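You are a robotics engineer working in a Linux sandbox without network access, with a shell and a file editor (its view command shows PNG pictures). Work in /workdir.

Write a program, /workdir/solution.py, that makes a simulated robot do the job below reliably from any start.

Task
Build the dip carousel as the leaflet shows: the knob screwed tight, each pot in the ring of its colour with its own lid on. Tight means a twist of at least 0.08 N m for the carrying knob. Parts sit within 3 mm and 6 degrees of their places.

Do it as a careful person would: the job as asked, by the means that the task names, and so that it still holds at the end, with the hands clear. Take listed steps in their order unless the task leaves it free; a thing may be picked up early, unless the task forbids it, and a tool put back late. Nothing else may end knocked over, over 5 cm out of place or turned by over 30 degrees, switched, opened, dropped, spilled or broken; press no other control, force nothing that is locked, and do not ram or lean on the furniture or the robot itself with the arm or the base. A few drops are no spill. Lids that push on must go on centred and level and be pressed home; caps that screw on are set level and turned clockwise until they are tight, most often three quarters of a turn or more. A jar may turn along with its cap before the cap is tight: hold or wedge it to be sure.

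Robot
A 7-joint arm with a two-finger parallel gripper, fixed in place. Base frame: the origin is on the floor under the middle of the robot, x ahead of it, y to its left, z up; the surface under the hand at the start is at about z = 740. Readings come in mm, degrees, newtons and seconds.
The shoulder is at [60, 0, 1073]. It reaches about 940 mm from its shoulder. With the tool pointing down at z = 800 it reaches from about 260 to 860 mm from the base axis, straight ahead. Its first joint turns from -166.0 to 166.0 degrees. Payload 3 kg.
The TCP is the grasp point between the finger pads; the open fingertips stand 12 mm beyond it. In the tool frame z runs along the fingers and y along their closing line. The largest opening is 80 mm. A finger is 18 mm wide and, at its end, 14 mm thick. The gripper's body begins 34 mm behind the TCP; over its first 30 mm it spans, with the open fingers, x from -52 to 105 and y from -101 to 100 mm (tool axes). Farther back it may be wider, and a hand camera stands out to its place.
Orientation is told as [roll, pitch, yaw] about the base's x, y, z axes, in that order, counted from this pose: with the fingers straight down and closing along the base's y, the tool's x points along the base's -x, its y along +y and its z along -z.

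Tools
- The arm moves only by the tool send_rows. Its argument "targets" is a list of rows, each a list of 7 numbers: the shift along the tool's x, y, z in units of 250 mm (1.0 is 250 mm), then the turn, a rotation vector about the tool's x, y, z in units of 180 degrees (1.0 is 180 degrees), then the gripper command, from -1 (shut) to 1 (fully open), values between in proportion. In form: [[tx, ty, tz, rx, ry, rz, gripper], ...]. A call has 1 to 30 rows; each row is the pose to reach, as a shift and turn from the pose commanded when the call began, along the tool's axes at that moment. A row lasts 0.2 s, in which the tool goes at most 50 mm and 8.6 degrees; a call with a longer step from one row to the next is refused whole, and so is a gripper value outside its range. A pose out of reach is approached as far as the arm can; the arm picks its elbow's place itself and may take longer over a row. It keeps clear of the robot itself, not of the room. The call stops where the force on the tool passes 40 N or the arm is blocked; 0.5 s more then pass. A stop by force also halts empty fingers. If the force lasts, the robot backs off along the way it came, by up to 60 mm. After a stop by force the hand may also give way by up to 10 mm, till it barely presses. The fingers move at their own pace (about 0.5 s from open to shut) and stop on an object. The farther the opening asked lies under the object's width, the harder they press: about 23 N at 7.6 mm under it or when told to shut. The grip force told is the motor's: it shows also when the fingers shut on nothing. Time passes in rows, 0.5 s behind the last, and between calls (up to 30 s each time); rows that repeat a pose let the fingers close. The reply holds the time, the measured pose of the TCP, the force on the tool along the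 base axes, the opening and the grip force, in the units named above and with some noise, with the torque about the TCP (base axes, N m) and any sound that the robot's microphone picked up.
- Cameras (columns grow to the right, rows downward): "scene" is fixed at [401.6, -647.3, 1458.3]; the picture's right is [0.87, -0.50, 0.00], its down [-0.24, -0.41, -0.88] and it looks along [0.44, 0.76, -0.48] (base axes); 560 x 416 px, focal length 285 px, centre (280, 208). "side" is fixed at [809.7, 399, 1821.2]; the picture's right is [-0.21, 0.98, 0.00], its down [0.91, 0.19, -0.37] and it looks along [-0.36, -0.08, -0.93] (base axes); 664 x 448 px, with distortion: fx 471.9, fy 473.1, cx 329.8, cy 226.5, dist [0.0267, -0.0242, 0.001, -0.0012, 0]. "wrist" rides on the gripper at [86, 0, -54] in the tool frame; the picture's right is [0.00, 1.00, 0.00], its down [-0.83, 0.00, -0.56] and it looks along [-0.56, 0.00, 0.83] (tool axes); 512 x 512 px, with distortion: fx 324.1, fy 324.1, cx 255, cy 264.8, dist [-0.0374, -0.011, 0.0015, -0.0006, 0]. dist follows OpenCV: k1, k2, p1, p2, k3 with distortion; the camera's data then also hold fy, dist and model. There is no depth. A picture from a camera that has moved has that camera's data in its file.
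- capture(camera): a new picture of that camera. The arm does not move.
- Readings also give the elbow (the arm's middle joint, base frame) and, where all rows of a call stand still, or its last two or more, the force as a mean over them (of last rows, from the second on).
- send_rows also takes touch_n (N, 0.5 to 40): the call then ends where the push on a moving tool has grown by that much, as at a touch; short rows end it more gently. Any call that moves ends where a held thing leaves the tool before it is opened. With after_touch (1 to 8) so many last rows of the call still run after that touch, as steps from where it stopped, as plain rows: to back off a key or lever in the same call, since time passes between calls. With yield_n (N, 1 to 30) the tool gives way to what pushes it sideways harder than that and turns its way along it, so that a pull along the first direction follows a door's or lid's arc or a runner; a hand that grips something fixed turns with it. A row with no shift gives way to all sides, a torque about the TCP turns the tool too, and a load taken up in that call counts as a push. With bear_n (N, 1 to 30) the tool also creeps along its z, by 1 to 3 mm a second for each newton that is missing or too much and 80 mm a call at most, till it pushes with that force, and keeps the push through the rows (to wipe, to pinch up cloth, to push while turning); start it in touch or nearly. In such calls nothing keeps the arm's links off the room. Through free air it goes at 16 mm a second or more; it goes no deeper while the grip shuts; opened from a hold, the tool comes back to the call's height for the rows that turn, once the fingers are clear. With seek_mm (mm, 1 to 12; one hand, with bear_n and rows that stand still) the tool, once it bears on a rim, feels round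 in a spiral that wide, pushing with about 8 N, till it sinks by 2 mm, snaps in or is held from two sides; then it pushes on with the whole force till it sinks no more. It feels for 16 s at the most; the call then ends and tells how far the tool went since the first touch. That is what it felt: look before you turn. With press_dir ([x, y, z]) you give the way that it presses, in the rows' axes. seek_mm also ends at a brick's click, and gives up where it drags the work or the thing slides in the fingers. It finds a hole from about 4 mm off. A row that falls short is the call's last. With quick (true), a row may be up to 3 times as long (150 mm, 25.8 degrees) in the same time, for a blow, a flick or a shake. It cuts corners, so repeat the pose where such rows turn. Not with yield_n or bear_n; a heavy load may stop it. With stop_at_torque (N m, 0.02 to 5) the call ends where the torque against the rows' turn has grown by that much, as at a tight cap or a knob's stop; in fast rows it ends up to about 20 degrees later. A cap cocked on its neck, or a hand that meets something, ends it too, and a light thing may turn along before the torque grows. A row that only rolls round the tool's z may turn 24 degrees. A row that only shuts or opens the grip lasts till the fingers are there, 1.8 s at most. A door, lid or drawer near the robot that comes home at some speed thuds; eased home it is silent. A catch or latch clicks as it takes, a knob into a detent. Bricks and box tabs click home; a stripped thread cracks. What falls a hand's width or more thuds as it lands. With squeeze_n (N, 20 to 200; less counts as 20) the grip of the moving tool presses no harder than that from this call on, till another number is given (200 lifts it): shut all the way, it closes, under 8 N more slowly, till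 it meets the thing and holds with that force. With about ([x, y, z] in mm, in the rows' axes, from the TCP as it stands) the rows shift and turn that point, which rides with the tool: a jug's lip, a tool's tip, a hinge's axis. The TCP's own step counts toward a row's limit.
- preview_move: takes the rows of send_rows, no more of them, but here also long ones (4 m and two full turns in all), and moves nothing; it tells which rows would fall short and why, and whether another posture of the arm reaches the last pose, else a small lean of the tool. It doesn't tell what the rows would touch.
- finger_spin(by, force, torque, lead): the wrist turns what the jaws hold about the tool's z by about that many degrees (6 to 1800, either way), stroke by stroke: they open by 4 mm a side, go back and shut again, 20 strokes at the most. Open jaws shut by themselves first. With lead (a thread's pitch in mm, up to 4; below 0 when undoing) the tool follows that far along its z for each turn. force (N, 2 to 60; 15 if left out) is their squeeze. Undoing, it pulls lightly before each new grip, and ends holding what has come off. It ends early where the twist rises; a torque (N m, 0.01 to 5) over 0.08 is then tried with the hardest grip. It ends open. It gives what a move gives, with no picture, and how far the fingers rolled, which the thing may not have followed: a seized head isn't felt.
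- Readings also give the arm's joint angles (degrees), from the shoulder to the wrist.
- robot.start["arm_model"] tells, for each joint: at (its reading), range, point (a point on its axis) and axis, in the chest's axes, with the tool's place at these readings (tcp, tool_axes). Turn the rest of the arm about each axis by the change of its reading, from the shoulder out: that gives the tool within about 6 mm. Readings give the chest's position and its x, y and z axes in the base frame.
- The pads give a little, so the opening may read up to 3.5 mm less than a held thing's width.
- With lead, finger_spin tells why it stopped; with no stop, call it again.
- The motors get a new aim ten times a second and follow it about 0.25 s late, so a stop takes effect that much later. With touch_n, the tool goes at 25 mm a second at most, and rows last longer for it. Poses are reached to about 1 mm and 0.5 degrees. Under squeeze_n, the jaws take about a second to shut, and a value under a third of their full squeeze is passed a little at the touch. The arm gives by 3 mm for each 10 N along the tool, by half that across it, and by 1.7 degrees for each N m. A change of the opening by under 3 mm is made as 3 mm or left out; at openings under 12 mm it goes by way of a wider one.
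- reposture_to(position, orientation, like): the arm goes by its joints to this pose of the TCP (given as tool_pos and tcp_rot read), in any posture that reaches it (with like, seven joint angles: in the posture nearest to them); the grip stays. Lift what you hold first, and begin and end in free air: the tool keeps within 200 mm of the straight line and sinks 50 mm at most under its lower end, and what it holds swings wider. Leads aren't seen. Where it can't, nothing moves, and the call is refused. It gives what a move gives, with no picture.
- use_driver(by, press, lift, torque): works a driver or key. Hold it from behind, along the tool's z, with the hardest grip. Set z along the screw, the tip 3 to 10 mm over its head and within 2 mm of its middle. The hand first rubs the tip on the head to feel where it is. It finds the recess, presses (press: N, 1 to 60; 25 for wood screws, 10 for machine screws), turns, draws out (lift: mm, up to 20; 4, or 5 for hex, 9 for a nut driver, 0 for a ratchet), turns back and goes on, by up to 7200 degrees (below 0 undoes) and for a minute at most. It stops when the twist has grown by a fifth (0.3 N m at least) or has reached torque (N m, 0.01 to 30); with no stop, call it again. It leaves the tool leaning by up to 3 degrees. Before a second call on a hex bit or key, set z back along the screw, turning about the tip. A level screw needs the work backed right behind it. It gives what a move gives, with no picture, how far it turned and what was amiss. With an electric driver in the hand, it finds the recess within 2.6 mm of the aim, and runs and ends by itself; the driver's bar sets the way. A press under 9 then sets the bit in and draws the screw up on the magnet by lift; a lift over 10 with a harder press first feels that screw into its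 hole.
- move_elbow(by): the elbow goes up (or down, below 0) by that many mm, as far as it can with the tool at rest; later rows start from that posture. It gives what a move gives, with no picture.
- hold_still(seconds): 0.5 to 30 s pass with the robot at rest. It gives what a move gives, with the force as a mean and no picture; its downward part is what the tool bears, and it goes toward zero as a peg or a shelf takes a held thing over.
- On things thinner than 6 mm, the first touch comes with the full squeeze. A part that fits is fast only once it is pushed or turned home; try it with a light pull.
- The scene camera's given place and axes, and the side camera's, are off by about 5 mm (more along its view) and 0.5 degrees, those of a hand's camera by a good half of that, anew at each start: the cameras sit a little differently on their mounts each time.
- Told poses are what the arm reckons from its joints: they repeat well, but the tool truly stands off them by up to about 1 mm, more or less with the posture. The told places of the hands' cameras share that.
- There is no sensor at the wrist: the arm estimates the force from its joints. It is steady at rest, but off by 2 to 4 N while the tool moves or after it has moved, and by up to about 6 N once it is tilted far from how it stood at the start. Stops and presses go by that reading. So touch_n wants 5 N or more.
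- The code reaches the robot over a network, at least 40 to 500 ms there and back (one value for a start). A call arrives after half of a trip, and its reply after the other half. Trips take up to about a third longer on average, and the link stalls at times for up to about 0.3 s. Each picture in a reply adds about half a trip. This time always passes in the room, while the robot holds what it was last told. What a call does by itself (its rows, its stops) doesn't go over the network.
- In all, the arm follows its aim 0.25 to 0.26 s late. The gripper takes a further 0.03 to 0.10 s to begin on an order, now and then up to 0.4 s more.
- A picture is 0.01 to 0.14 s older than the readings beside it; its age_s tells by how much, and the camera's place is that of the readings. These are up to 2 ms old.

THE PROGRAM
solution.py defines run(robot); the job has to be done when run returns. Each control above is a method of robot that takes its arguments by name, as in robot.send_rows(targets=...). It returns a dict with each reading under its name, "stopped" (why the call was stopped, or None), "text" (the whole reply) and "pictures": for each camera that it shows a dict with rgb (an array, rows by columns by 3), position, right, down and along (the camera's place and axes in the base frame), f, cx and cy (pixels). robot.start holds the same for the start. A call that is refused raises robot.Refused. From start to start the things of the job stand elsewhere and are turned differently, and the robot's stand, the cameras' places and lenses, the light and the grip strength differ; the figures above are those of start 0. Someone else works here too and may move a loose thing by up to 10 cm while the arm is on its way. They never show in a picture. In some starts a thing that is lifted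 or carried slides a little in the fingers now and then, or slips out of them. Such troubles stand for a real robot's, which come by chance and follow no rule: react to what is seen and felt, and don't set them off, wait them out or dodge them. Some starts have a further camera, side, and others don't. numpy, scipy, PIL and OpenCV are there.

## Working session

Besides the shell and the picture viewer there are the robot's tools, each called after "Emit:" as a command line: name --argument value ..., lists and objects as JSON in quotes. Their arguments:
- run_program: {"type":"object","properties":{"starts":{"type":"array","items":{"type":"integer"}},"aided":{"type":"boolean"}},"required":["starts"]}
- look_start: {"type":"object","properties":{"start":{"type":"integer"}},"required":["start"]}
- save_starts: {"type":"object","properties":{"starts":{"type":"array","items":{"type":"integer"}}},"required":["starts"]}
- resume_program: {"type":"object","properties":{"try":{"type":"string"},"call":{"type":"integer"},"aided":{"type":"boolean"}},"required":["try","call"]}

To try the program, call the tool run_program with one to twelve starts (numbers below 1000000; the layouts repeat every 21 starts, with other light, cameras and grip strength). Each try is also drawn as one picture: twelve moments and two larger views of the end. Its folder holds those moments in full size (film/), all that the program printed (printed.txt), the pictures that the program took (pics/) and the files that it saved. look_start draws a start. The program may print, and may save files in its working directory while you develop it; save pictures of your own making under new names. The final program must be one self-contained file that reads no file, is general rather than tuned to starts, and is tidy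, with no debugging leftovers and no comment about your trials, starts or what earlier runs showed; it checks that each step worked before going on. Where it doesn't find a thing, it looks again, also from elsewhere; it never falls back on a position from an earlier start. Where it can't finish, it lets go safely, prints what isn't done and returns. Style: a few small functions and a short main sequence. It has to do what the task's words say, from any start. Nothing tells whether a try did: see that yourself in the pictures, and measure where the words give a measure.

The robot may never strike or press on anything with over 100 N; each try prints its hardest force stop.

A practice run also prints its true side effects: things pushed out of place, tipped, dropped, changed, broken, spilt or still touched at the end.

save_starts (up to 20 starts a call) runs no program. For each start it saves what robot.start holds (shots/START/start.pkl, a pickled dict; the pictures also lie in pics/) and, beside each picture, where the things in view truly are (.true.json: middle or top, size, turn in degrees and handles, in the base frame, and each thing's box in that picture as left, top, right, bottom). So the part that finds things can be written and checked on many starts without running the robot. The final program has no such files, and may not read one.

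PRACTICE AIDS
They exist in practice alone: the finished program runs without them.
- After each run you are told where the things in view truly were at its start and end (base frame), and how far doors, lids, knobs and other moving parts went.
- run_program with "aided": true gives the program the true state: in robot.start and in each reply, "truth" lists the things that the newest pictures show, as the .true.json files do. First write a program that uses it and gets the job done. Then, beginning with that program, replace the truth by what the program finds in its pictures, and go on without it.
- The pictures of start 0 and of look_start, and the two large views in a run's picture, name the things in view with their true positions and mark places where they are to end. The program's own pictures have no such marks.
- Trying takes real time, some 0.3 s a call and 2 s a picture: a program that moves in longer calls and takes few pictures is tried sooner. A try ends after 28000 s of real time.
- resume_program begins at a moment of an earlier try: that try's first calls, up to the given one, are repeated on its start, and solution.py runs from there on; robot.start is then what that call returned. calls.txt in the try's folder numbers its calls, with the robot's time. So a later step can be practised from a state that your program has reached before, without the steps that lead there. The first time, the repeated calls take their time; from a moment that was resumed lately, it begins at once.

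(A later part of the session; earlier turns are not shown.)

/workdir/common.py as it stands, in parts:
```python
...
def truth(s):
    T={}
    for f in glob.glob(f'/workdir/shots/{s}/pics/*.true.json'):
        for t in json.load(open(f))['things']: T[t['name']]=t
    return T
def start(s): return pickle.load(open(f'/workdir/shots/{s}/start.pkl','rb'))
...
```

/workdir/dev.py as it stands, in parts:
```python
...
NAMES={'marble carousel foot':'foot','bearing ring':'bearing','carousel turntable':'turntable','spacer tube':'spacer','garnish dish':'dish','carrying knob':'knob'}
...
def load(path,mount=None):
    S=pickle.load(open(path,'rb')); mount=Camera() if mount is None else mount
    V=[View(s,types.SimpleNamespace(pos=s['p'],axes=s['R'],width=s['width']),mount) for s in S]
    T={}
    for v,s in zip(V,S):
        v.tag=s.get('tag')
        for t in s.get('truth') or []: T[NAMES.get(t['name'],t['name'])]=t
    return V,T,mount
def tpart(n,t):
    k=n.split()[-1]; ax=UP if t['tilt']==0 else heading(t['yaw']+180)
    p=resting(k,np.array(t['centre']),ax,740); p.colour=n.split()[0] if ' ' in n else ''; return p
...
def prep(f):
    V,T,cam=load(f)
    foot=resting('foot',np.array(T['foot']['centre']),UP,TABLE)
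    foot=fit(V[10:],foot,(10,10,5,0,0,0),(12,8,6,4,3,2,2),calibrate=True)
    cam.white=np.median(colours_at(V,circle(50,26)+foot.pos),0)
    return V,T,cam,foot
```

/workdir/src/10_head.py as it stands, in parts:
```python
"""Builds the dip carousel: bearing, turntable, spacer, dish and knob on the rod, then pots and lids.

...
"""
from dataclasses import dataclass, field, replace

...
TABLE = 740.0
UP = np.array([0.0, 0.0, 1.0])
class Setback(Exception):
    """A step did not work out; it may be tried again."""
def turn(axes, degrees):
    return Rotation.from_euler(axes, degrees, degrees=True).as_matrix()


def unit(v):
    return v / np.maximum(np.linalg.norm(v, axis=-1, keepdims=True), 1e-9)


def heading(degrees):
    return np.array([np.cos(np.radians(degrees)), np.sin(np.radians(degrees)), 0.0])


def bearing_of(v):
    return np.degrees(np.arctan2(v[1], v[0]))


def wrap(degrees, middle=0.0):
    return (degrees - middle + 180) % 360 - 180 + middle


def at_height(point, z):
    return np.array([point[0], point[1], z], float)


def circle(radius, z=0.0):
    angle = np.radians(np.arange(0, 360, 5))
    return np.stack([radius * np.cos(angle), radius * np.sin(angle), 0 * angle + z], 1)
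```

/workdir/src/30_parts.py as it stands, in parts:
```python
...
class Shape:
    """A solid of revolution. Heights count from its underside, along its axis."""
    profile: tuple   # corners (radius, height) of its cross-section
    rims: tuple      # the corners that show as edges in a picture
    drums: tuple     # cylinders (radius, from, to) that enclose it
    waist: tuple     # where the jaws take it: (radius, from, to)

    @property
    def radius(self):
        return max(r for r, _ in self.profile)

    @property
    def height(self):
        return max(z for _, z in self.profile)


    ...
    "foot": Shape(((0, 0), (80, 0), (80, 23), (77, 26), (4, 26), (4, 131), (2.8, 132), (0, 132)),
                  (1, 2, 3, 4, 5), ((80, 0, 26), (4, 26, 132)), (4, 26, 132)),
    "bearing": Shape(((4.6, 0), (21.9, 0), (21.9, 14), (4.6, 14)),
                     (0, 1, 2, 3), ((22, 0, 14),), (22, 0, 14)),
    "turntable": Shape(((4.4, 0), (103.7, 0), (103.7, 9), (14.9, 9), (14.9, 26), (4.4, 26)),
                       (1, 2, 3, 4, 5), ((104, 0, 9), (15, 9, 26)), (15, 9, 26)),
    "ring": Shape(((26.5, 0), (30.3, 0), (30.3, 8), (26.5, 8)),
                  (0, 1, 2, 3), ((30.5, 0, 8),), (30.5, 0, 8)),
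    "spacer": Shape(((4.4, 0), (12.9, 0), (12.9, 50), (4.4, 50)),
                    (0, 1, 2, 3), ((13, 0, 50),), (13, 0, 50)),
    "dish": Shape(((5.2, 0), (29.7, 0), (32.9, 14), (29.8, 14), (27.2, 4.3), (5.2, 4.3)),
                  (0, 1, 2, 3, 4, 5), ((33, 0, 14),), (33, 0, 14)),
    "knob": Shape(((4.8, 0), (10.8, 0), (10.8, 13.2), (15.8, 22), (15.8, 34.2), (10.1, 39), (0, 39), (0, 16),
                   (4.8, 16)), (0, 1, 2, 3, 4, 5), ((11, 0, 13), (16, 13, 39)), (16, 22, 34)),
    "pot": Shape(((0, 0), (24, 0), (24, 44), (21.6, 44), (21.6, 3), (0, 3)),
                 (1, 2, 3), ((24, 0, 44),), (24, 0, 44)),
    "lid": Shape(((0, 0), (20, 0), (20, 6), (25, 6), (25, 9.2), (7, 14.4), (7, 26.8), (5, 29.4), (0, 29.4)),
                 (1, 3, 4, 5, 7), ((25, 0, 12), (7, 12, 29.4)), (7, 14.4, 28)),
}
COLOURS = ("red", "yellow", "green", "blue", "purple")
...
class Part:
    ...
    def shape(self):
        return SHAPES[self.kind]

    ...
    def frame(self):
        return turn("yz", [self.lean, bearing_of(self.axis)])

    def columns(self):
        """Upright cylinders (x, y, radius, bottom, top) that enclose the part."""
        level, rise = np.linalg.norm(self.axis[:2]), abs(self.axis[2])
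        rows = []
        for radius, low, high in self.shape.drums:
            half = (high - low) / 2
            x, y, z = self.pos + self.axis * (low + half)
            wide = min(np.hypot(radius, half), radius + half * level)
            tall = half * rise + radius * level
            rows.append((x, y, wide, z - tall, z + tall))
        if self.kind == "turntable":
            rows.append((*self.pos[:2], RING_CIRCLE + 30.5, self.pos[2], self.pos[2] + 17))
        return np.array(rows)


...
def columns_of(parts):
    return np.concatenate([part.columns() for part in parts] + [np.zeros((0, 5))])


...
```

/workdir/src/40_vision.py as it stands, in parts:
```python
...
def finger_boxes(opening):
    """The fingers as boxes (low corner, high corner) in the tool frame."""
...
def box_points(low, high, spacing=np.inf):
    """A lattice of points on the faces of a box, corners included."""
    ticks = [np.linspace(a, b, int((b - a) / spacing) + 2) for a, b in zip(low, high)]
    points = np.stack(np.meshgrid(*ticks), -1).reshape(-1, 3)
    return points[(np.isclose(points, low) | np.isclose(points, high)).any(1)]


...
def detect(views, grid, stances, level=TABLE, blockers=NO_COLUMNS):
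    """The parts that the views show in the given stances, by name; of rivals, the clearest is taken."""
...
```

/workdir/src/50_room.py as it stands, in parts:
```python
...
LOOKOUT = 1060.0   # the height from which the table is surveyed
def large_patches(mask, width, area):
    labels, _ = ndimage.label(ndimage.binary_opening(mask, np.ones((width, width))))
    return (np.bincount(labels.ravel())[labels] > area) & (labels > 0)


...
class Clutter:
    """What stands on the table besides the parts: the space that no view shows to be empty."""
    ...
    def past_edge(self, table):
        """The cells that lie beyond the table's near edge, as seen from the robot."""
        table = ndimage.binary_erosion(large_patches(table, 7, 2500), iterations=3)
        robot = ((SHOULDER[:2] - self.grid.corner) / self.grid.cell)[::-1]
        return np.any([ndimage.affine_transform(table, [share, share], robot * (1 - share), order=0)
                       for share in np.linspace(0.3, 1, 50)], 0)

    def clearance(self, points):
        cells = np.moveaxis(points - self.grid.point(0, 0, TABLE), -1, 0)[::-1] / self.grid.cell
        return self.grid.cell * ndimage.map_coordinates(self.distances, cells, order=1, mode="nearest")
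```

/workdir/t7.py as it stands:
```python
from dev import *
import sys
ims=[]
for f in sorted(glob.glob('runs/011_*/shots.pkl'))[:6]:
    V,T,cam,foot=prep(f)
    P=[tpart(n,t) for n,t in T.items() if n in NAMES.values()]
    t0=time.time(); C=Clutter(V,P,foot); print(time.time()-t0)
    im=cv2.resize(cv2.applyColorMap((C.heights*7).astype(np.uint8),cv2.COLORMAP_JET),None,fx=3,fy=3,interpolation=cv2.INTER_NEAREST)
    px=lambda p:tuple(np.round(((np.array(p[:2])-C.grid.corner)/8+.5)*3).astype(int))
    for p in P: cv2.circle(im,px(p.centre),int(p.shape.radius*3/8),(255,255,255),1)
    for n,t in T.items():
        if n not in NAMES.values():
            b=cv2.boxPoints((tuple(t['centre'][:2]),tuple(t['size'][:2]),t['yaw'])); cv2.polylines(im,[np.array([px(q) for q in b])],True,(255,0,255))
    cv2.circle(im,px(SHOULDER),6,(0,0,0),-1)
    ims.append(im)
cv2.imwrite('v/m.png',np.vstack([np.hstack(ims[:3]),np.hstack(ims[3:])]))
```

View /workdir/v/m.png

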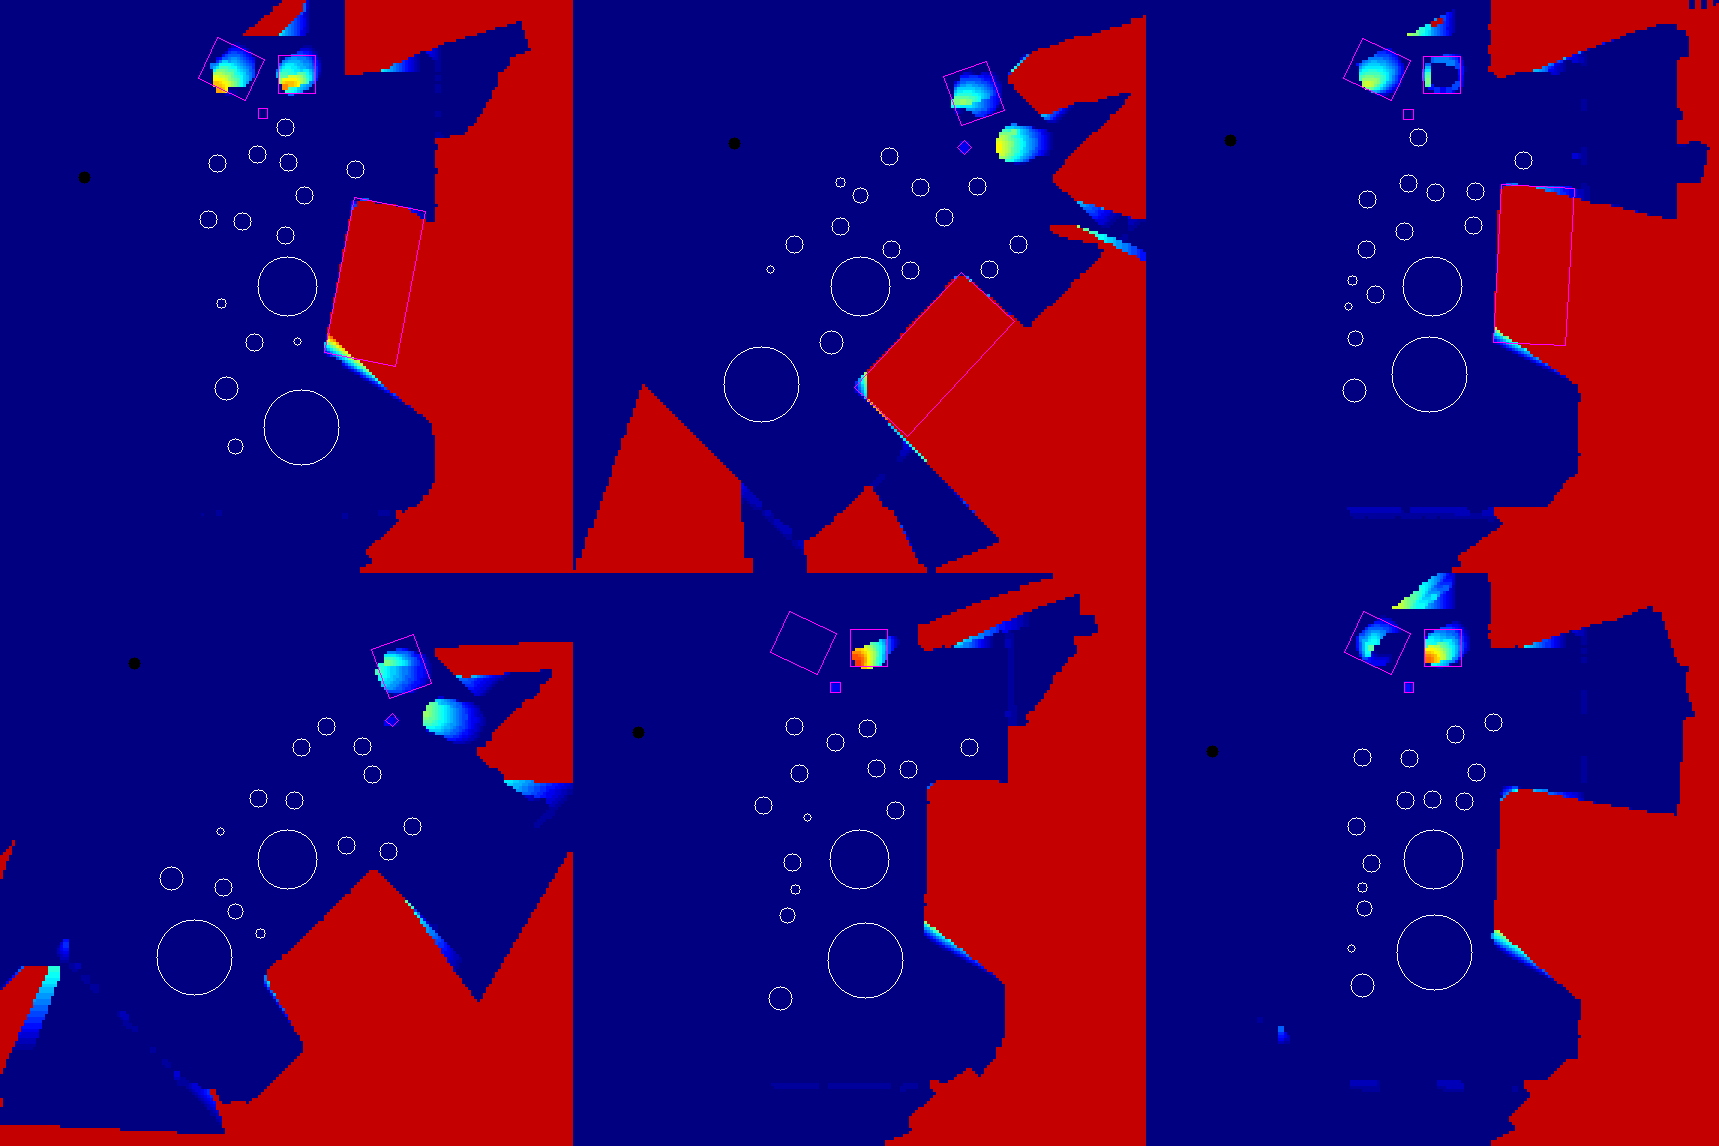

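```bash
cd /workdir
cat > src/20_arm.py <<'E'
# ---------------------------------------------------------------- the arm

SHOULDER = np.array([60.0, 0.0, 1073.0])
UPPER_ARM, FOREARM, WRIST_BACK, WRIST_ASIDE = 326.6, 392.8, 207.0, 88.0
LONGEST = 714.0   # from the shoulder to the wrist
TOOL_DOWN = np.diag([-1.0, 1.0, -1.0])


def azimuth(point):
    return bearing_of(point - SHOULDER)


def radius_of(point):
    return np.linalg.norm((point - SHOULDER)[:2])


def polar(radius, angle, z):
    return at_height(SHOULDER + radius * heading(angle), z)


@lru_cache(maxsize=4096)
def tool_axes(yaw, tilt):
    return turn("yz", [tilt, yaw]) @ TOOL_DOWN


@dataclass(frozen=True)
class Pose:
    """A pose of the tool with level jaws; a positive tilt raises the camera's side."""
    pos: np.ndarray
    yaw: float
    tilt: float

    @property
    def axes(self):
        return tool_axes(self.yaw, self.tilt)

    def at(self, z):
        return replace(self, pos=at_height(self.pos, z))

    def raised(self, dz):
        return self.at(self.pos[2] + dz)

    def posture(self):
        """Estimate, with the elbow up: the wrist's centre, the forearm's direction, the stretch, joints 6 and 7."""
        along = self.axes[:, 2]
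        hub = self.pos - WRIST_BACK * along
        forearm, spans = unit(hub - SHOULDER), []
        for _ in range(3):
            aside = -unit(forearm - (forearm @ along) * along)
            wrist = hub + WRIST_ASIDE * aside
            span = np.linalg.norm(wrist - SHOULDER)
            spans.append(span)
            bend = np.arccos(min((FOREARM**2 + span**2 - UPPER_ARM**2) / (2 * FOREARM * span), 1))
            pitch = np.arcsin((wrist[2] - SHOULDER[2]) / span) - bend - np.radians(12.1)
            forearm = np.cos(pitch) * heading(azimuth(wrist)) + np.sin(pitch) * UP
        joint6 = np.degrees(np.arccos(forearm @ along)) * np.sign(aside @ (SHOULDER - hub))
        return wrist, forearm, spans[0], joint6, wrap(-bearing_of(aside @ self.axes), -45)

    def within_reach(self):
        """The pose, drawn towards the shoulder as far as the arm's length demands."""
        pose = self
        while pose.posture()[2] > LONGEST:
            pose = replace(pose, pos=pose.pos - 2 * heading(azimuth(pose.pos)))
        return pose

    def unwound(self):
        """The same pose, its yaw counted so that turning to it keeps joint 7 in its range."""
        return replace(self, yaw=wrap(self.yaw, azimuth(self.pos) - self.posture()[4]))


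def sweep(start, goal, step=30.0):
    """Poses from start to goal, in an arc round the shoulder."""
    far = max(abs(wrap(goal.yaw - start.yaw)), abs(goal.tilt - start.tilt)) > 12 or \
        np.linalg.norm((goal.pos - start.pos)[:2]) > 50
    goal = goal.unwound() if far else replace(goal, yaw=wrap(goal.yaw, start.yaw))
    ends = np.array([[radius_of(p.pos), azimuth(p.pos), p.pos[2], p.yaw, p.tilt] for p in (start, goal)])
    change = ends[1] - ends[0]
    length = np.linalg.norm([change[0], np.radians(change[1]) * ends[:, 0].max(), change[2]])
    count = int(max(length / step, np.hypot(*change[3:]) / 6)) + 1
    poses = [Pose(polar(*row[:3]), *row[3:]) for row in np.linspace(*ends, count + 1)[1:]]
    return [pose.within_reach() for pose in poses] if far or length > 60 else poses


class Arm:
    """Moves the tool through poses given in the base frame."""

    def __init__(self, robot):
        self.robot = robot
        self.opening = 80.0
        self.note(robot.start)

    def note(self, reply, aim=None):
        """Takes in a reply. The commanded pose is the last aim, drawn towards the measured pose."""
        self.reply = reply
        self.pos = np.array(reply["tool_pos"], float)
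        self.axes = turn("xyz", reply["tcp_rot"]) @ TOOL_DOWN
        self.width = reply["width"]
        pos, self.aim_axes = self.pos, self.axes
        if aim is not None and not reply["stopped"]:
            miss = Rotation.from_matrix(aim.axes.T @ self.axes).as_rotvec()
            if np.linalg.norm(self.pos - aim.pos) < 2.5 and np.linalg.norm(miss) < 0.025:
                pos = aim.pos + 0.3 * (self.pos - aim.pos)
                self.aim_axes = aim.axes @ Rotation.from_rotvec(0.3 * miss).as_matrix()
        yaw = wrap(bearing_of(self.aim_axes[:, 1]) - 90, azimuth(pos) - reply["joint angles"][6])
        self.pose = Pose(pos, yaw, np.degrees(np.arctan2(self.aim_axes[2, 0], -self.aim_axes[2, 2])))

    def follow(self, poses, **options):
        """Runs through the poses, one row each. Returns False where the arm was stopped or fell short."""
        for first in range(0, len(poses), 24):
            batch = poses[first:first + 24]
            rows = [[*(self.aim_axes.T @ (pose.pos - self.pose.pos) / 250),
                     *(Rotation.from_matrix(self.aim_axes.T @ pose.axes).as_rotvec() / np.pi),
                     self.opening / 40 - 1] for pose in batch]
            self.note(self.robot.send_rows(targets=np.array(rows).tolist(), **options), batch[-1])
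            skew = Rotation.from_matrix(self.axes.T @ batch[-1].axes).magnitude()
            if self.reply["stopped"] or np.linalg.norm(self.pos - batch[-1].pos) > 6 or skew > 0.05:
                return False
        return True

    def move(self, *goals, step=30.0):
        poses = [self.pose]
        for goal in goals:
            poses += sweep(poses[-1], goal, step)
        if not self.follow(poses[1:] + poses[-1:]):
            raise Setback(f"the arm did not get to its pose ({self.reply['stopped'] or 'out of reach'})")

    def feel(self, goal, force, step=4.0, **options):
        """Moves slowly towards the goal. Returns True where the tool met something on the way."""
        return not self.follow(sweep(self.pose, goal, step), touch_n=force, **options)

    def jaws(self, opening):
        self.opening = float(np.clip(opening, 0, 80))
        self.follow([self.pose] * 2)

    def rise(self, z):
        if self.pos[2] < z - 2:
            self.move(self.pose.at(z))


E
sed -i 's/^from dataclasses import dataclass, field, replace/from dataclasses import dataclass, field, replace\nfrom functools import lru_cache/' src/10_head.py
python - <<'E'
s=open('/workdir/src/50_room.py').read()
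s=s.replace("ndimage.binary_erosion(large_patches(table, 7, 2500), iterations=3)","ndimage.binary_erosion(large_patches(table, 4, 2500))")
open('/workdir/src/50_room.py','w').write(s)
s=open('/workdir/src/30_parts.py').read()
s=s.replace('''    waist: tuple     # where the jaws take it: (radius, from, to)
''','''    waist: tuple     # where the jaws take it: (radius, height of the grasp point)
''')
for a,b in [("(4, 26, 132)),\n    \"bearing\"","(4, 80)),\n    \"bearing\""),("((22, 0, 14),), (22, 0, 14))","((22, 0, 14),), (22, 14))"),("(15, 9, 26)), (15, 9, 26))","(15, 9, 26)), (15, 23))"),
 ("((30.5, 0, 8),), (30.5, 0, 8))","((30.5, 0, 8),), (30.5, 8))"),("((13, 0, 50),), (13, 0, 50))","((13, 0, 50),), (13, 42))"),("((33, 0, 14),), (33, 0, 14))","((33, 0, 14),), (33, 14))"),
 ("(16, 22, 34))","(16, 29))"),("((24, 0, 44),), (24, 0, 44))","((24, 0, 44),), (24, 40))"),("(7, 14.4, 28))","(7, 26.5))")]:
    assert a in s,a; s=s.replace(a,b)
s=s.replace('''    def columns(self):''','''    def carried(self, pos, axes):
        """The part in the base frame, where it is given in the frame of a tool at pos with these axes."""
        return replace(self, pos=pos + axes @ self.pos, axis=axes @ self.axis)

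    def seen_from(self, pos, axes):
        """The part in the frame of a tool at pos with these axes."""
        return replace(self, pos=(self.pos - pos) @ axes, axis=self.axis @ axes)

    def columns(self):''')
open('/workdir/src/30_parts.py','w').write(s)
E
cat > src/55_plan.py <<'E'
BODY_BOXES = [((-20, -101, -60), (20, 101, -34)), ((-31, -101, -105), (31, 101, -60)),
              ((-52, -16, -82), (-28, 16, -45)), ((-45, -45, -160), (45, 45, -105))]
CAMERA_OUTLINE = [(30, -85), (76, -62), (96, -47), (110, -67), (90, -83), (30, -100)]
BODY = np.concatenate([box_points(low, high, 12) for low, high in BODY_BOXES] +
                      [np.linspace((a[0], y, a[1]), (b[0], y, b[1]), 6) for y in (-13, 0, 13)
                       for a, b in zip(CAMERA_OUTLINE, CAMERA_OUTLINE[1:])])
BALL = unit(box_points((-1, -1, -1), (1, 1, 1), 0.9))
SLACK = 7.0   # between an open finger and the part
YAWS = range(0, 360, 10)
TILTS = range(-55, 60, 5)


@lru_cache(maxsize=64)
def finger_points(opening):
    return np.concatenate([box_points(low, high, 7) for low, high in finger_boxes(opening)])


def opening_for(part):
    return min(2 * (part.shape.waist[0] + SLACK), 80.0)


def gaps(points, columns):
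    """For each column, its distance from the nearest of the points."""
    aside = np.linalg.norm(points[:, None, :2] - columns[:, :2], axis=2) - columns[:, 2]
    above = points[:, 2:] - columns[:, 4]
    return np.where((aside > 0) & (above > 0), np.hypot(aside, above), np.maximum(aside, above)).min(0)


class Room:
    """Rates poses of the hand among the clutter and the given parts."""

    def __init__(self, clutter, parts):
        self.clutter, self.columns = clutter, columns_of(parts)

    def margins(self, pose, opening, load=None):
        """How far the hand, with its wrist and its load, keeps from each part and from the clutter."""
        wrist, forearm, *_ = pose.posture()
        points = [np.r_[BODY, finger_points(opening), 60 * BALL - WRIST_BACK * UP] @ pose.axes.T + pose.pos,
                  wrist + 65 * BALL, wrist - 100 * forearm + 60 * BALL]
        if load is not None:
            for x, y, radius, bottom, _ in load.carried(pose.pos, pose.axes).columns():
                points += [circle(share * radius, bottom)[::3] + [x, y, 0] for share in (1, 0.7, 0.35)]
        points = np.concatenate(points)
        near = np.linalg.norm(self.columns[:, :2] - pose.pos[:2], axis=1) < 260 + self.columns[:, 2]
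        return gaps(points, self.columns[near]), self.clutter.clearance(points).min()

    def cost(self, pose, part):
        """How awkward it is to hold the part, where it is, in that pose; infinite where that can't be done."""
        body = BODY @ pose.axes.T + pose.pos
        own = min(body[:, 2].min() - TABLE, *gaps(body, part.columns()))
        cost = 0.1 * abs(pose.tilt) + 0.002 * pose.tilt**2 + max(8 - own, 0)**2 / 4
        for _, _, stretch, joint6, joint7 in (pose.posture(), pose.raised(70).posture()):
            if own < 3 or stretch > LONGEST or not (5 < joint6 < 165 and abs(joint7 + 45) < 152):
                return np.inf
            cost += max(stretch - LONGEST + 12, 0) / 4 + max(20 - joint6, 0) / 4 + abs(joint7 + 45) / 150
        parts, clutter = self.margins(pose, opening_for(part))
        if (parts < 1).any() or clutter < -30:
            return np.inf
        return cost + (np.maximum(14 - parts, 0)**2).sum() / 10 + max(20 - clutter, 0)**2 / 25

    def route(self, start, goal, opening, load=None):
        """Waypoints to the goal: up, across as low as is safe, and down."""
        inner, outer = sorted((start, goal), key=lambda pose: radius_of(pose.pos))
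        corner = replace(outer, pos=polar(radius_of(inner.pos), azimuth(outer.pos), 0))
        for z in np.arange(max(start.pos[2], goal.pos[2]), LOOKOUT + 70, 20):
            for stops in ([start, goal], [start, corner, goal]):
                stops = [stop.at(z).within_reach().unwound() for stop in stops]
                poses = [pose for a, b in zip(stops, stops[1:]) for pose in sweep(a, b)]
                if all(self.free(pose, opening, load, (start, goal)) for pose in poses):
                    return [start.at(z), *stops[1:], goal]
        return [start.at(z), goal.at(z), goal]

    def free(self, pose, opening, load, ends):
        parts, clutter = self.margins(pose, opening, load)
        least = min([15] + [self.margins(end, opening)[1] - 3 for end in ends
                            if np.linalg.norm((end.pos - pose.pos)[:2]) < 60])
        return clutter > least and (parts > 10).all()


def grasp_pose(part, yaw, tilt):
    """The pose that takes the part by its waist, with the fingertips clear of what lies under them."""
    radius, height = part.shape.waist
    tips = 12 * np.cos(np.radians(tilt)) + 9.5 * abs(np.sin(np.radians(tilt)))
    if part.lean < 30:
        under = part.pos[2] + max([0] + [top for r, _, top in part.shape.drums if r > radius])
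    else:
        under = part.columns()[:, 3].min()
    pos = part.pos + part.axis * (height if part.lean < 30 or part.kind == "knob" else part.shape.height / 2)
    return Pose(at_height(pos, max(pos[2], under + tips + 2)), yaw, tilt)


def set_down_pose(load, seat, yaw):
    """The pose that brings a part, given in the tool's frame, upright onto its seat."""
    pose = Pose(seat.pos, yaw, np.degrees(np.arctan2(load.axis[0], -load.axis[2])))
    return replace(pose, pos=seat.pos - pose.axes @ load.pos)


def best_set_down(room, load, seat):
    """The cost and the pose of the best way to bring the load to its seat. The knob needs room to be turned."""
    poses = [set_down_pose(load, seat, yaw) for yaw in YAWS]
    costs = np.array([room.cost(pose, seat) for pose in poses])
    if seat.kind == "knob":
        joint7 = np.array([pose.posture()[4] for pose in poses])
        steps = range(FIRST_TURN // YAWS.step + 1)
        costs = np.max([np.roll(costs, step) for step in steps], 0)
        costs[np.roll(joint7, steps[-1]) < joint7] = np.inf
    return costs.min(), poses[costs.argmin()]


def best_grasp(room, part, seat):
    """The cost and the pose of the grasp that suits both the part and its seat best."""
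    yaws = YAWS if part.lean < 8 else [bearing_of(part.axis) + side for side in (0, 180)]
    best = np.inf, None
    for tilt in sorted(TILTS, key=abs):
        if 0.1 * abs(tilt) + 0.002 * tilt**2 > best[0]:
            break
        cost, pose = min(((room.cost(pose, part), pose) for pose in (grasp_pose(part, yaw, tilt) for yaw in yaws)),
                         key=lambda pair: pair[0])
        if cost < best[0] and seat is not None:
            cost += best_set_down(room, part.seen_from(pose.pos, pose.axes), seat)[0]
        if cost < best[0]:
            best = cost, pose
    return best


E
sed -i 's/^SLACK = 7.0 .*/&\nFIRST_TURN = 60   # by which the knob is turned onto the thread before it is let go/' src/55_plan.py
cat > t8.py <<'E'
from dev import *
import sys
SEAT={'bearing':26,'turntable':40,'spacer':66,'dish':116,'knob':129}
for f in sorted(glob.glob('runs/011_*/shots.pkl')):
    V,T,cam,foot=prep(f)
    P={n:tpart(n,t) for n,t in T.items() if n in NAMES.values()}
    C=Clutter(V,P.values(),foot); t0=time.time(); out=[]
    for n in list(SEAT)+[c+' pot' for c in COLOURS]+[c+' lid' for c in COLOURS]:
        p=P.pop(n)
        if n in SEAT: seat=replace(p,pos=foot.pos+SEAT[n]*UP,axis=UP); 
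        else: seat=replace(p,pos=foot.pos+70*heading(72*COLOURS.index(p.colour))+UP*(49 if p.kind=='pot' else 87),axis=UP)
        room=Room(C,P.values())
        s2=seat if n not in('bearing','turntable') else replace(seat,pos=at_height(seat.pos,843-p.shape.waist[1]))
        c,pose=best_grasp(room,p,s2)
        if pose is None: out.append(n+' NONE')
        else:
            c2,q=best_set_down(room,p.seen_from(pose.pos,pose.axes),s2)
            out.append(f"{n[:1]+p.kind[:3]}:{c-c2:.0f}+{c2:.0f} t{pose.tilt:.0f}")
        P[n]=seat
    print(f[9:16],round(time.time()-t0,1),' '.join(out))
E
python t8.py
```

```text
start42 27.7 bbea:3+5 t15 ttur:13+7 t40 sspa:5+2 t15 ddis:0+0 t0 knob NONE rpot:1+21 t-5 ypot:1+10 t5 gpot:1+4 t10 bpot:3+3 t-10 ppot:2+4 t-10 rlid:3+11 t-5 ylid:0+4 t0 glid:2+5 t10 blid:2+5 t0 plid:0+4 t0
start44 20.6 bbea:2+5 t15 ttur:1+5 t10 sspa:2+3 t10 ddis:1+1 t5 kkno:9+10 t45 rpot:2+5 t-10 ypot:13+13 t0 gpot:3+7 t5 bpot:2+7 t-10 ppot:2+3 t-15 rlid:3+5 t5 ylid:3+6 t10 glid:0+3 t0 blid:0+5 t0 plid:3+5 t0
start46 17.1 bbea:1+5 t10 ttur:2+5 t-15 sspa:0+1 t0 ddis:0+0 t0 kkno:8+13 t-30 rpot:2+8 t5 ypot:2+4 t15 gpot:2+4 t-10 bpot:2+3 t-10 ppot:3+3 t-15 rlid:1+4 t0 ylid:1+4 t0 glid:1+4 t5 blid:1+5 t0 plid:1+5 t0
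start48 15.2 bbea:1+5 t10 ttur:2+5 t10 sspa:0+2 t0 ddis:0+0 t0 knob NONE rpot:5+5 t-25 ypot:2+8 t10 gpot:1+4 t10 bpot:1+3 t-10 ppot:3+2 t-15 rlid:4+8 t-20 ylid:1+4 t0 glid:0+3 t0 blid:1+5 t5 plid:0+5 t0
start50 16.0 bbea:2+5 t15 ttur:6+6 t-25 sspa:0+2 t0 ddis:1+1 t-10 knob NONE rpot:0+10 t0 ypot:5+4 t15 gpot:17+12 t55 bpot:1+3 t-10 ppot:3+3 t-15 rlid:2+4 t0 ylid:1+4 t0 glid:2+5 t10 blid:2+6 t5 plid:0+4 t0
start53 17.7 bbea:2+5 t15 ttur:2+5 t-15 sspa:0+1 t0 ddis:0+0 t0 kkno:0+0 t0 rpot:1+8 t10 ypot:2+5 t10 gpot:1+4 t-10 bpot:2+3 t-10 ppot:2+3 t-15 rlid:0+4 t0 ylid:1+3 t0 glid:1+5 t5 blid:1+6 t10 plid:0+4 t0
start58 17.3 bbea:1+5 t10 ttur:9+6 t30 sspa:5+3 t20 ddis:1+1 t-10 knob NONE rpot:0+13 t0 ypot:2+4 t15 gpot:20+10 t50 bpot:1+3 t-10 ppot:3+3 t-15 rlid:0+7 t0 ylid:2+3 t0 glid:1+5 t5 blid:2+6 t5 plid:0+4 t0
```

```bash
cd /workdir; cat > t9.py <<'E'
from dev import *
import sys
for f in ['runs/011_start42/shots.pkl','runs/011_start50/shots.pkl']:
    V,T,cam,foot=prep(f)
    P={n:tpart(n,t) for n,t in T.items() if n in NAMES.values()}
    C=Clutter(V,P.values(),foot)
    for n,z in {'bearing':26,'turntable':40,'spacer':66,'dish':116}.items(): P[n]=replace(P[n],pos=foot.pos+z*UP)
    k=P.pop('knob'); room=Room(C,P.values()); seat=replace(k,pos=foot.pos+129*UP,axis=UP)
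    print(f,'knob r',radius_of(k.pos).round(),'dir rel',wrap(bearing_of(k.axis)-azimuth(k.pos)).round(),'foot r',radius_of(foot.pos).round())
    for side in (0,180):
        print(side,[(t,round(room.cost(grasp_pose(k,bearing_of(k.axis)+side,t),k),0)) for t in range(-50,60,10)])
    af=azimuth(foot.pos)
    for t in (-90,-60,-45,45,60,75,90):
        print(t,' '.join('%4.0f'%room.cost(Pose(seat.pos+29*UP,af+y,t),seat) for y in range(0,360,20)))
        if t in(90,60): print('   q6',' '.join('%4.0f'%Pose(seat.pos+29*UP,af+y,t).posture()[3] for y in range(0,360,20))); print('   q7',' '.join('%4.0f'%Pose(seat.pos+29*UP,af+y,t).posture()[4] for y in range(0,360,20)))
E
python t9.py | sed 's/np.float64//g'
```

```text
runs/011_start42/shots.pkl knob r 490.0 dir rel -73.0 foot r 613.0
0 [(-50, inf), (-40, inf), (-30, inf), (-20, inf), (-10, (4.0)), (0, (3.0)), (10, (10.0)), (20, inf), (30, inf), (40, inf), (50, inf)]
180 [(-50, inf), (-40, inf), (-30, inf), (-20, inf), (-10, inf), (0, (10.0)), (10, (3.0)), (20, (3.0)), (30, (5.0)), (40, (10.0)), (50, (14.0))]
-90  inf  inf  inf  inf  inf  inf  inf  inf  inf  inf  inf  inf  inf  inf  inf  inf  inf  inf
-60  inf  inf   14   14   15   66  inf  inf  inf  inf  inf  inf  inf  inf  inf  inf  inf  inf
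-45  inf   12   10   10   10   34   53   84   73   82   65  inf  inf  inf  inf  inf  inf   13
45   80   63   43    9    9    9    9    9   12  inf   13   10   10   10   34   52   84   73
60  inf  inf   57   16   13   13   13   13  inf  inf  inf   14   14   15   66  inf  inf  inf
   q6  138  136  119  102   85   70   55   42  -30  -24  -30   42   55   70   85  102  119  136
   q7    0  -20  -32  -38  -42  -45  -45  -42  -30   -0   30   42   45   45   42   38   32   20
75  inf  inf  inf   23   19   19   19   19   19  inf   20   20   20   20   93  inf  inf  inf
90  inf  inf  inf   31   29   29   29   29   29   29   29   30   30   30  108  inf  inf  inf
   q6  162  158  147  128  110   96   85   77   73   72   73   77   85   96  110  128  147  158
   q7    0  -32  -50  -49  -41  -36  -29  -20  -10    0   10   20   29   36   41   49   50   32
runs/011_start50/shots.pkl knob r 582.0 dir rel -60.0 foot r 682.0
0 [(-50, inf), (-40, inf), (-30, inf), (-20, (7.0)), (-10, (5.0)), (0, (3.0)), (10, (4.0)), (20, (18.0)), (30, inf), (40, inf), (50, inf)]
180 [(-50, inf), (-40, inf), (-30, inf), (-20, inf), (-10, inf), (0, (9.0)), (10, (4.0)), (20, (5.0)), (30, (7.0)), (40, (14.0)), (50, (20.0))]
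-90  inf  inf  inf  inf  inf  inf  inf  inf  inf  inf  inf  inf  inf  inf  inf  inf  inf  inf
-60  inf   14   14   14   14   17  inf  inf  inf  inf  inf  inf  inf  inf  inf  inf  inf  inf
-45   11   12    9   10   10   10   11  inf  inf  inf  inf  inf  inf  inf  inf  inf   11   13
45  inf  inf  inf    9    9    9    9    9   12   12  inf   10   10   10   10   11  inf  inf
60  inf  inf  inf  inf   13   13   13   13   13  inf   14   15   15   15   17  inf  inf  inf
   q6  138  136  128  115   90   72   55   40   26  -18   26   40   55   72   90  115  128  136
   q7    0  -21  -38  -52  -49  -51  -51  -49  -38    0   38   49   51   51   49   52   38   21
75  inf  inf  inf  inf   19   19   19   19   19  inf   20   20   20   20   55  inf  inf  inf
90  inf  inf  inf  inf   29   29   29   29   29   29   29   30   30   30   73  inf  inf  inf
   q6  162  158  147  133  113   95   82   73   67   65   67   73   82   95  113  133  147  158
   q7    0  -34  -51  -60  -53  -43  -35  -25  -13    0   13   25   35   43   53   60   51   34
```

```bash
cd /workdir; python - <<'E'
from common import *
import numpy as np
for s in range(0,40):
    st=start(s); T=truth(s)
    T=T if isinstance(T,dict) else {t['name']:t for t in T}
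    if s<24 and s%2==0 or s>36: print(s,st['chest position'],st['tool_pos'],st['tcp_rot'],T['bearing ring']['centre'][2], np.round(st['arm_model']['joints'][1]['point'] if 'joints' in st['arm_model'] else 0))
print(st.keys())
E
grep -i -m5 -n "knob" runs/010_start11/printed.txt | cut -c1-200; ls runs/010_start11
```

```text
0 [0.1, 0.1, 1072.7] [404.3, 386.8, 983.6] [-0.1, 0.1, -0.1] 747.0 0
2 [-0.1, 0.0, 1072.9] [184.8, 352.4, 1064.7] [0.0, 0.0, 0.0] 747.0 0
4 [0.0, 0.1, 1073.0] [385.5, 238.3, 1052.2] [-0.1, 0.0, 0.1] 747.0 0
6 [0.0, -0.0, 1073.0] [29.4, 372.2, 1048.2] [-0.1, 0.0, 0.0] 747.0 0
8 [0.1, -0.0, 1073.0] [442.2, 248.1, 1005.7] [0.0, 0.0, 0.0] 747.0 0
10 [-0.0, 0.0, 1073.1] [537.8, 50.5, 997.4] [0.0, 0.0, 0.1] 747.0 0
12 [0.1, -0.1, 1072.9] [454.3, -37.7, 1021.6] [0.1, 0.0, 0.0] 747.0 0
14 [-0.0, 0.1, 1073.1] [467.1, -131.6, 1015.8] [0.0, 0.0, 0.0] 747.0 0
16 [0.0, -0.1, 1073.2] [232.4, 313.4, 1015.3] [0.0, 0.0, 0.1] 747.0 0
18 [-0.0, 0.0, 1073.1] [515.1, 219.7, 996.7] [0.0, -0.1, 0.1] 747.0 0
20 [0.1, -0.1, 1072.9] [451.3, 286.7, 1012.5] [0.0, 0.0, 0.0] 747.0 0
22 [-0.0, -0.0, 1073.0] [397.8, 206.9, 1023.6] [0.1, 0.1, 0.0] 747.0 0
37 [0.0, -0.2, 1073.0] [163.1, 365.0, 1009.9] [0.0, 0.0, 0.0] 747.0 0
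38 [0.0, 0.1, 1072.9] [405.2, -108.4, 1076.4] [0.0, 0.0, 0.0] 747.0 0
39 [0.1, -0.2, 1072.8] [261.8, 409.7, 1009.5] [0.0, 0.0, 0.0] 747.0 0
dict_keys(['stopped', 'text', 'time', 'tool_pos', 'tcp_rot', 'contact_force', 'ft_torque', 'width', 'finger_force', 'joint angles', 'elbow', 'chest position', 'chest axes', 'pictures', 'arm_model'])
calls.txt
film
film.png
pics
printed.txt
solution.py
```

```bash
cd /workdir; for f in exp/e3.py exp/e4.py exp/e5.py; do echo "# $f"; cat $f | head -40; done; cut -c1-420 runs/009_start11/printed.txt | head -30;  cut -c1-420 runs/010_start11/printed.txt | head -20
```

```text
# exp/e3.py
def run(robot):
    a=Arm2(robot); F=np.array([650.,290])
    def pick(name,h,w,dy=0,tilt=0):
        c=np.array(a.truth()[name]['centre']); yaw=az(c)+dy
        a.up(); a.go([*c[:2],935],yaw,tilt,w=w); c=np.array(a.truth()[name]['centre']); a.go([*c[:2],740+h+40]); a.shot(tag='pre '+name); a.go([*c[:2],740+h]); print(a.err); a.grip(0); a.b('grip '+name); a.up(); a.b('lift'); a.shot(tag='held '+name)
    def onrod(name,h,low,w,yaw=25):
        a.go([*F,935],yaw); a.go([*F,872+h+4]); print(a.err); a.shot(tag='over '+name); a.go([*F,low],touch_n=8,step=4); a.b('down')
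        if a.p[2]>low+2 and a.p[2]>872+h-4:
            a.take(robot.send_rows(targets=[[0,0,0,0,0,0,-1]]*2,bear_n=8,seek_mm=4)); a.b('seek'); a.go([*a.p[:2],low],touch_n=8,step=4); a.b('down')
        if w: a.grip(w); a.b('open'); a.up(); a.shot(tag='done '+name); print(a.truth().get(name))
    pick('bearing ring',14,60); onrod('bearing ring',14,842,60)
    pick('carousel turntable',23,50,tilt=-8); onrod('carousel turntable',23,842,50)
    pick('spacer tube',45,45,dy=0); onrod('spacer tube',45,849,45)
    pick('garnish dish',14,80); onrod('garnish dish',14,868,80)
    pick('carrying knob',30,50,dy=-30); onrod('carrying knob',30,885,0)
    print(a.truth().get('carrying knob')); a.shot(tag='knob on')
    a.dump()
# exp/e4.py
def run(robot):
    a=Arm2(robot); a.yaw=-20; a.g=.2
    def kn():
        T=a.truth(); t=T.get('carrying knob'); return t['centre'],t['yaw'],T.get('marble carousel foot',{}).get('yaw'),T['garnish dish']['yaw'],T['carousel turntable']['yaw']
    a.up(); a.go([650,290,935],25,0); a.go([650,290,892],25,0); a.grip(0)
    def tq():
        a.take(robot.hold_still(seconds=1)); return a.last['ft_torque'][2]
    for d in [-4]*8+[4]*22:
        a.take(robot.send_rows(targets=[[0,0,0,0,0,d/180,-1]])); t=a.last['text']
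        print(d,a.last['tcp_rot'][2],a.last['ft_torque'][2],tq(),kn(),[l for l in t.split('\n') if 'sound' in l or 'heard' in l])
    a.grip(50)
# exp/e5.py
def run(robot):
    a=Arm2(robot); a.yaw=-20; a.g=.2; F=np.array([650.,290])
    a.up(950)
    def show(n):
        T=a.truth(); t=T.get(n,{}); print('   ',n,t.get('centre'),t.get('tilt'),'tt',T['carousel turntable']['yaw'],T['carousel turntable']['tilt'])
    def pick(name,h,w,dy=0,tilt=0):
        c=np.array(a.truth()[name]['centre']); yaw=az(c)+dy
        a.up(950); a.go([*c[:2],950],yaw,tilt,w=w,fix=False); c=np.array(a.truth()[name]['centre']); a.go([*c[:2],740+h+40],fix=False); a.shot(tag='pre '+name); a.go([*c[:2],740+h]); a.grip(0); a.up(950); a.b('lift '+name); a.shot(tag='held '+name); show(name)
    def ring(k):
        an=a.truth()['carousel turntable']['yaw']-90+72*k; return F+70*np.array([np.cos(np.radians(an)),np.sin(np.radians(an))]),an
    def put(name,k,z,w,dy,off=(0,0)):
        c,an=ring(k); c=c+off; yaw=(an+dy-24+110)%360-110+24
        a.go([*c,950],yaw,fix=False); a.go([*c,z+14]); a.shot(tag='over '+name); a.go([*c,z-5],touch_n=7,step=3); a.b('down'); show(name)
        if 'lid' in name:
            a.go([*c,z-10],touch_n=20,step=2); a.b('press'); show(name)
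        a.grip(w); a.go([*a.p[:2],950],fix=False); a.shot(tag='done '+name); show(name)
    print(a.truth().get('carousel leaflet'))
    pick('red dip pot',42,62); put('red dip pot',0,831,58,30)
    pick('red pot lid',26,40); put('red pot lid',0,853,30,30)
    pick('yellow dip pot',43,62,dy=170,tilt=40); put('yellow dip pot',1,832,58,0)
    pick('yellow pot lid',28,40,dy=0,tilt=20); put('yellow pot lid',1,855,30,0,off=(1.5,0))
    a.dump()
-4 28.8 -0.19 -0.11 ([650.0, 290.0, 881.0], -74.0, -90.0, -127.0, -68.0) []
-4 32.8 -0.09 -0.03 ([650.0, 290.0, 881.0], -70.0, -90.0, -127.0, -68.0) []
-4 37.0 -0.1 -0.06 ([650.0, 290.0, 881.0], -66.0, -90.0, -127.0, -68.0) []
-4 41.1 -0.01 0.01 ([650.0, 290.0, 881.0], -62.0, -90.0, -127.0, -68.0) []
-4 45.0 -0.06 -0.07 ([650.0, 290.0, 881.0], -58.0, -90.0, -127.0, -68.0) []
-4 49.0 0.0 0.0 ([650.0, 290.0, 881.0], -54.0, -90.0, -127.0, -68.0) []
-4 52.9 0.12 0.12 ([650.0, 290.0, 881.0], -50.0, -90.0, -127.0, -68.0) []
-4 57.1 -0.03 -0.04 ([650.0, 290.0, 881.0], -45.0, -90.0, -127.0, -68.0) []
4 53.0 0.12 0.12 ([650.0, 290.0, 881.0], -50.0, -90.0, -127.0, -68.0) []
4 49.4 -0.03 -0.04 ([650.0, 290.0, 881.0], -53.0, -90.0, -127.0, -68.0) []
4 45.3 -0.02 -0.02 ([650.0, 290.0, 881.0], -57.0, -90.0, -127.0, -68.0) []
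4 41.4 0.03 0.05 ([650.0, 290.0, 881.0], -61.0, -90.0, -127.0, -68.0) []
4 37.2 0.09 0.08 ([650.0, 290.0, 881.0], -65.0, -90.0, -127.0, -68.0) []
4 33.2 0.1 0.07 ([650.0, 290.0, 881.0], -69.0, -90.0, -127.0, -68.0) []
4 29.5 0.21 0.17 ([650.0, 290.0, 881.0], -73.0, -90.0, -127.0, -68.0) []
4 25.5 0.13 0.13 ([650.0, 290.0, 881.0], -77.0, -90.0, -127.0, -68.0) []
4 22.5 0.92 0.91 ([650.0, 290.0, 881.0], -78.0, -90.0, -127.0, -68.0) []
4 18.3 0.66 0.6 ([650.0, 290.0, 881.0], -78.0, -90.0, -127.0, -68.0) []
4 14.2 0.55 0.46 ([650.0, 290.0, 881.0], -78.0, -90.0, -127.0, -68.0) []
4 10.1 0.39 0.37 ([650.0, 290.0, 881.0], -79.0, -90.0, -127.0, -68.0) []
4 5.6 0.36 0.33 ([650.0, 290.0, 881.0], -79.0, -90.0, -127.0, -68.0) []
4 1.4 0.06 0.04 ([650.0, 290.0, 881.0], -78.0, -90.0, -127.0, -68.0) []
4 -2.1 0.39 0.33 ([650.0, 290.0, 881.0], -79.0, -90.0, -127.0, -68.0) []
4 -5.8 0.73 0.62 ([650.0, 290.0, 881.0], -79.0, -90.0, -127.0, -68.0) []
4 -9.9 0.63 0.47 ([650.0, 290.0, 881.0], -79.0, -90.0, -127.0, -68.0) []
4 -13.7 0.64 0.56 ([650.0, 290.0, 881.0], -79.0, -90.0, -127.0, -68.0) []
4 -18.1 0.5 0.47 ([650.0, 290.0, 881.0], -79.0, -90.0, -127.0, -68.0) []
4 -22.4 0.46 0.39 ([650.0, 290.0, 881.0], -79.0, -90.0, -127.0, -68.0) []
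4 -26.3 0.23 0.14 ([650.0, 290.0, 881.0], -79.0, -90.0, -127.0, -68.0) []
4 -30.5 0.23 0.13 ([650.0, 290.0, 881.0], -79.0, -90.0, -127.0, -68.0) []
{'name': 'carousel leaflet', 'centre': [921.0, 313.0, 873.0], 'size': [420.0, 193.0, 265.0], 'yaw': -87.0, 'tilt': 0, 'foot_top_z': [740.0, 1005.0]}
lift red dip pot [810.3, -75.5, 950.5] [0.2, 0.1, -5.9] F [1.6, 0.0, -2.2] w 46.8 44.1 []
    red dip pot [810.0, -75.0, 930.0] 0 tt -68.0 0
down [585.6, 264.1, 831.4] [0.0, 0.2, -128.1] F [0.2, 0.1, 1.3] w 46.8 43.8 ["stopped in row 7: the force on the tool changed by as much as was asked; the commanded pose now lies on the row's line, as far along as the tool got"]
    red dip pot [586.0, 264.0, 812.0] 0 tt -68.0 0
    red dip pot [586.0, 265.0, 812.0] 0 tt -68.0 0
lift red pot lid [709.1, -43.1, 949.1] [0.1, 0.4, -3.7] F [2.6, -0.2, -3.8] w 13.7 44.0 []
    red pot lid [709.0, -43.0, 938.0] 1 tt -68.0 0
down [585.6, 264.4, 852.3] [0.2, 0.2, -127.9] F [1.5, 0.2, -0.3] w 13.7 43.9 ["stopped in row 7: the force on the tool changed by as much as was asked; the commanded pose now lies on the row's line, as far along as the tool got"]
    red pot lid [586.0, 265.0, 841.0] 1 tt -68.0 1
press [585.0, 263.7, 851.0] [0.4, 0.5, -127.8] F [-2.7, 0.3, 16.2] w 13.7 43.9 []
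    red pot lid [585.0, 264.0, 840.0] 2 tt -68.0 2
    red pot lid [587.0, 263.0, 842.0] 0 tt -66.0 0
lift yellow dip pot [764.2, 57.7, 949.9] [0.1, 40.2, 174.6] F [2.1, 2.2, -2.4] w 47.2 43.9 []
    yellow dip pot [764.0, 58.0, 930.0] 0 tt -66.0 0
Traceback (most recent call last):
```

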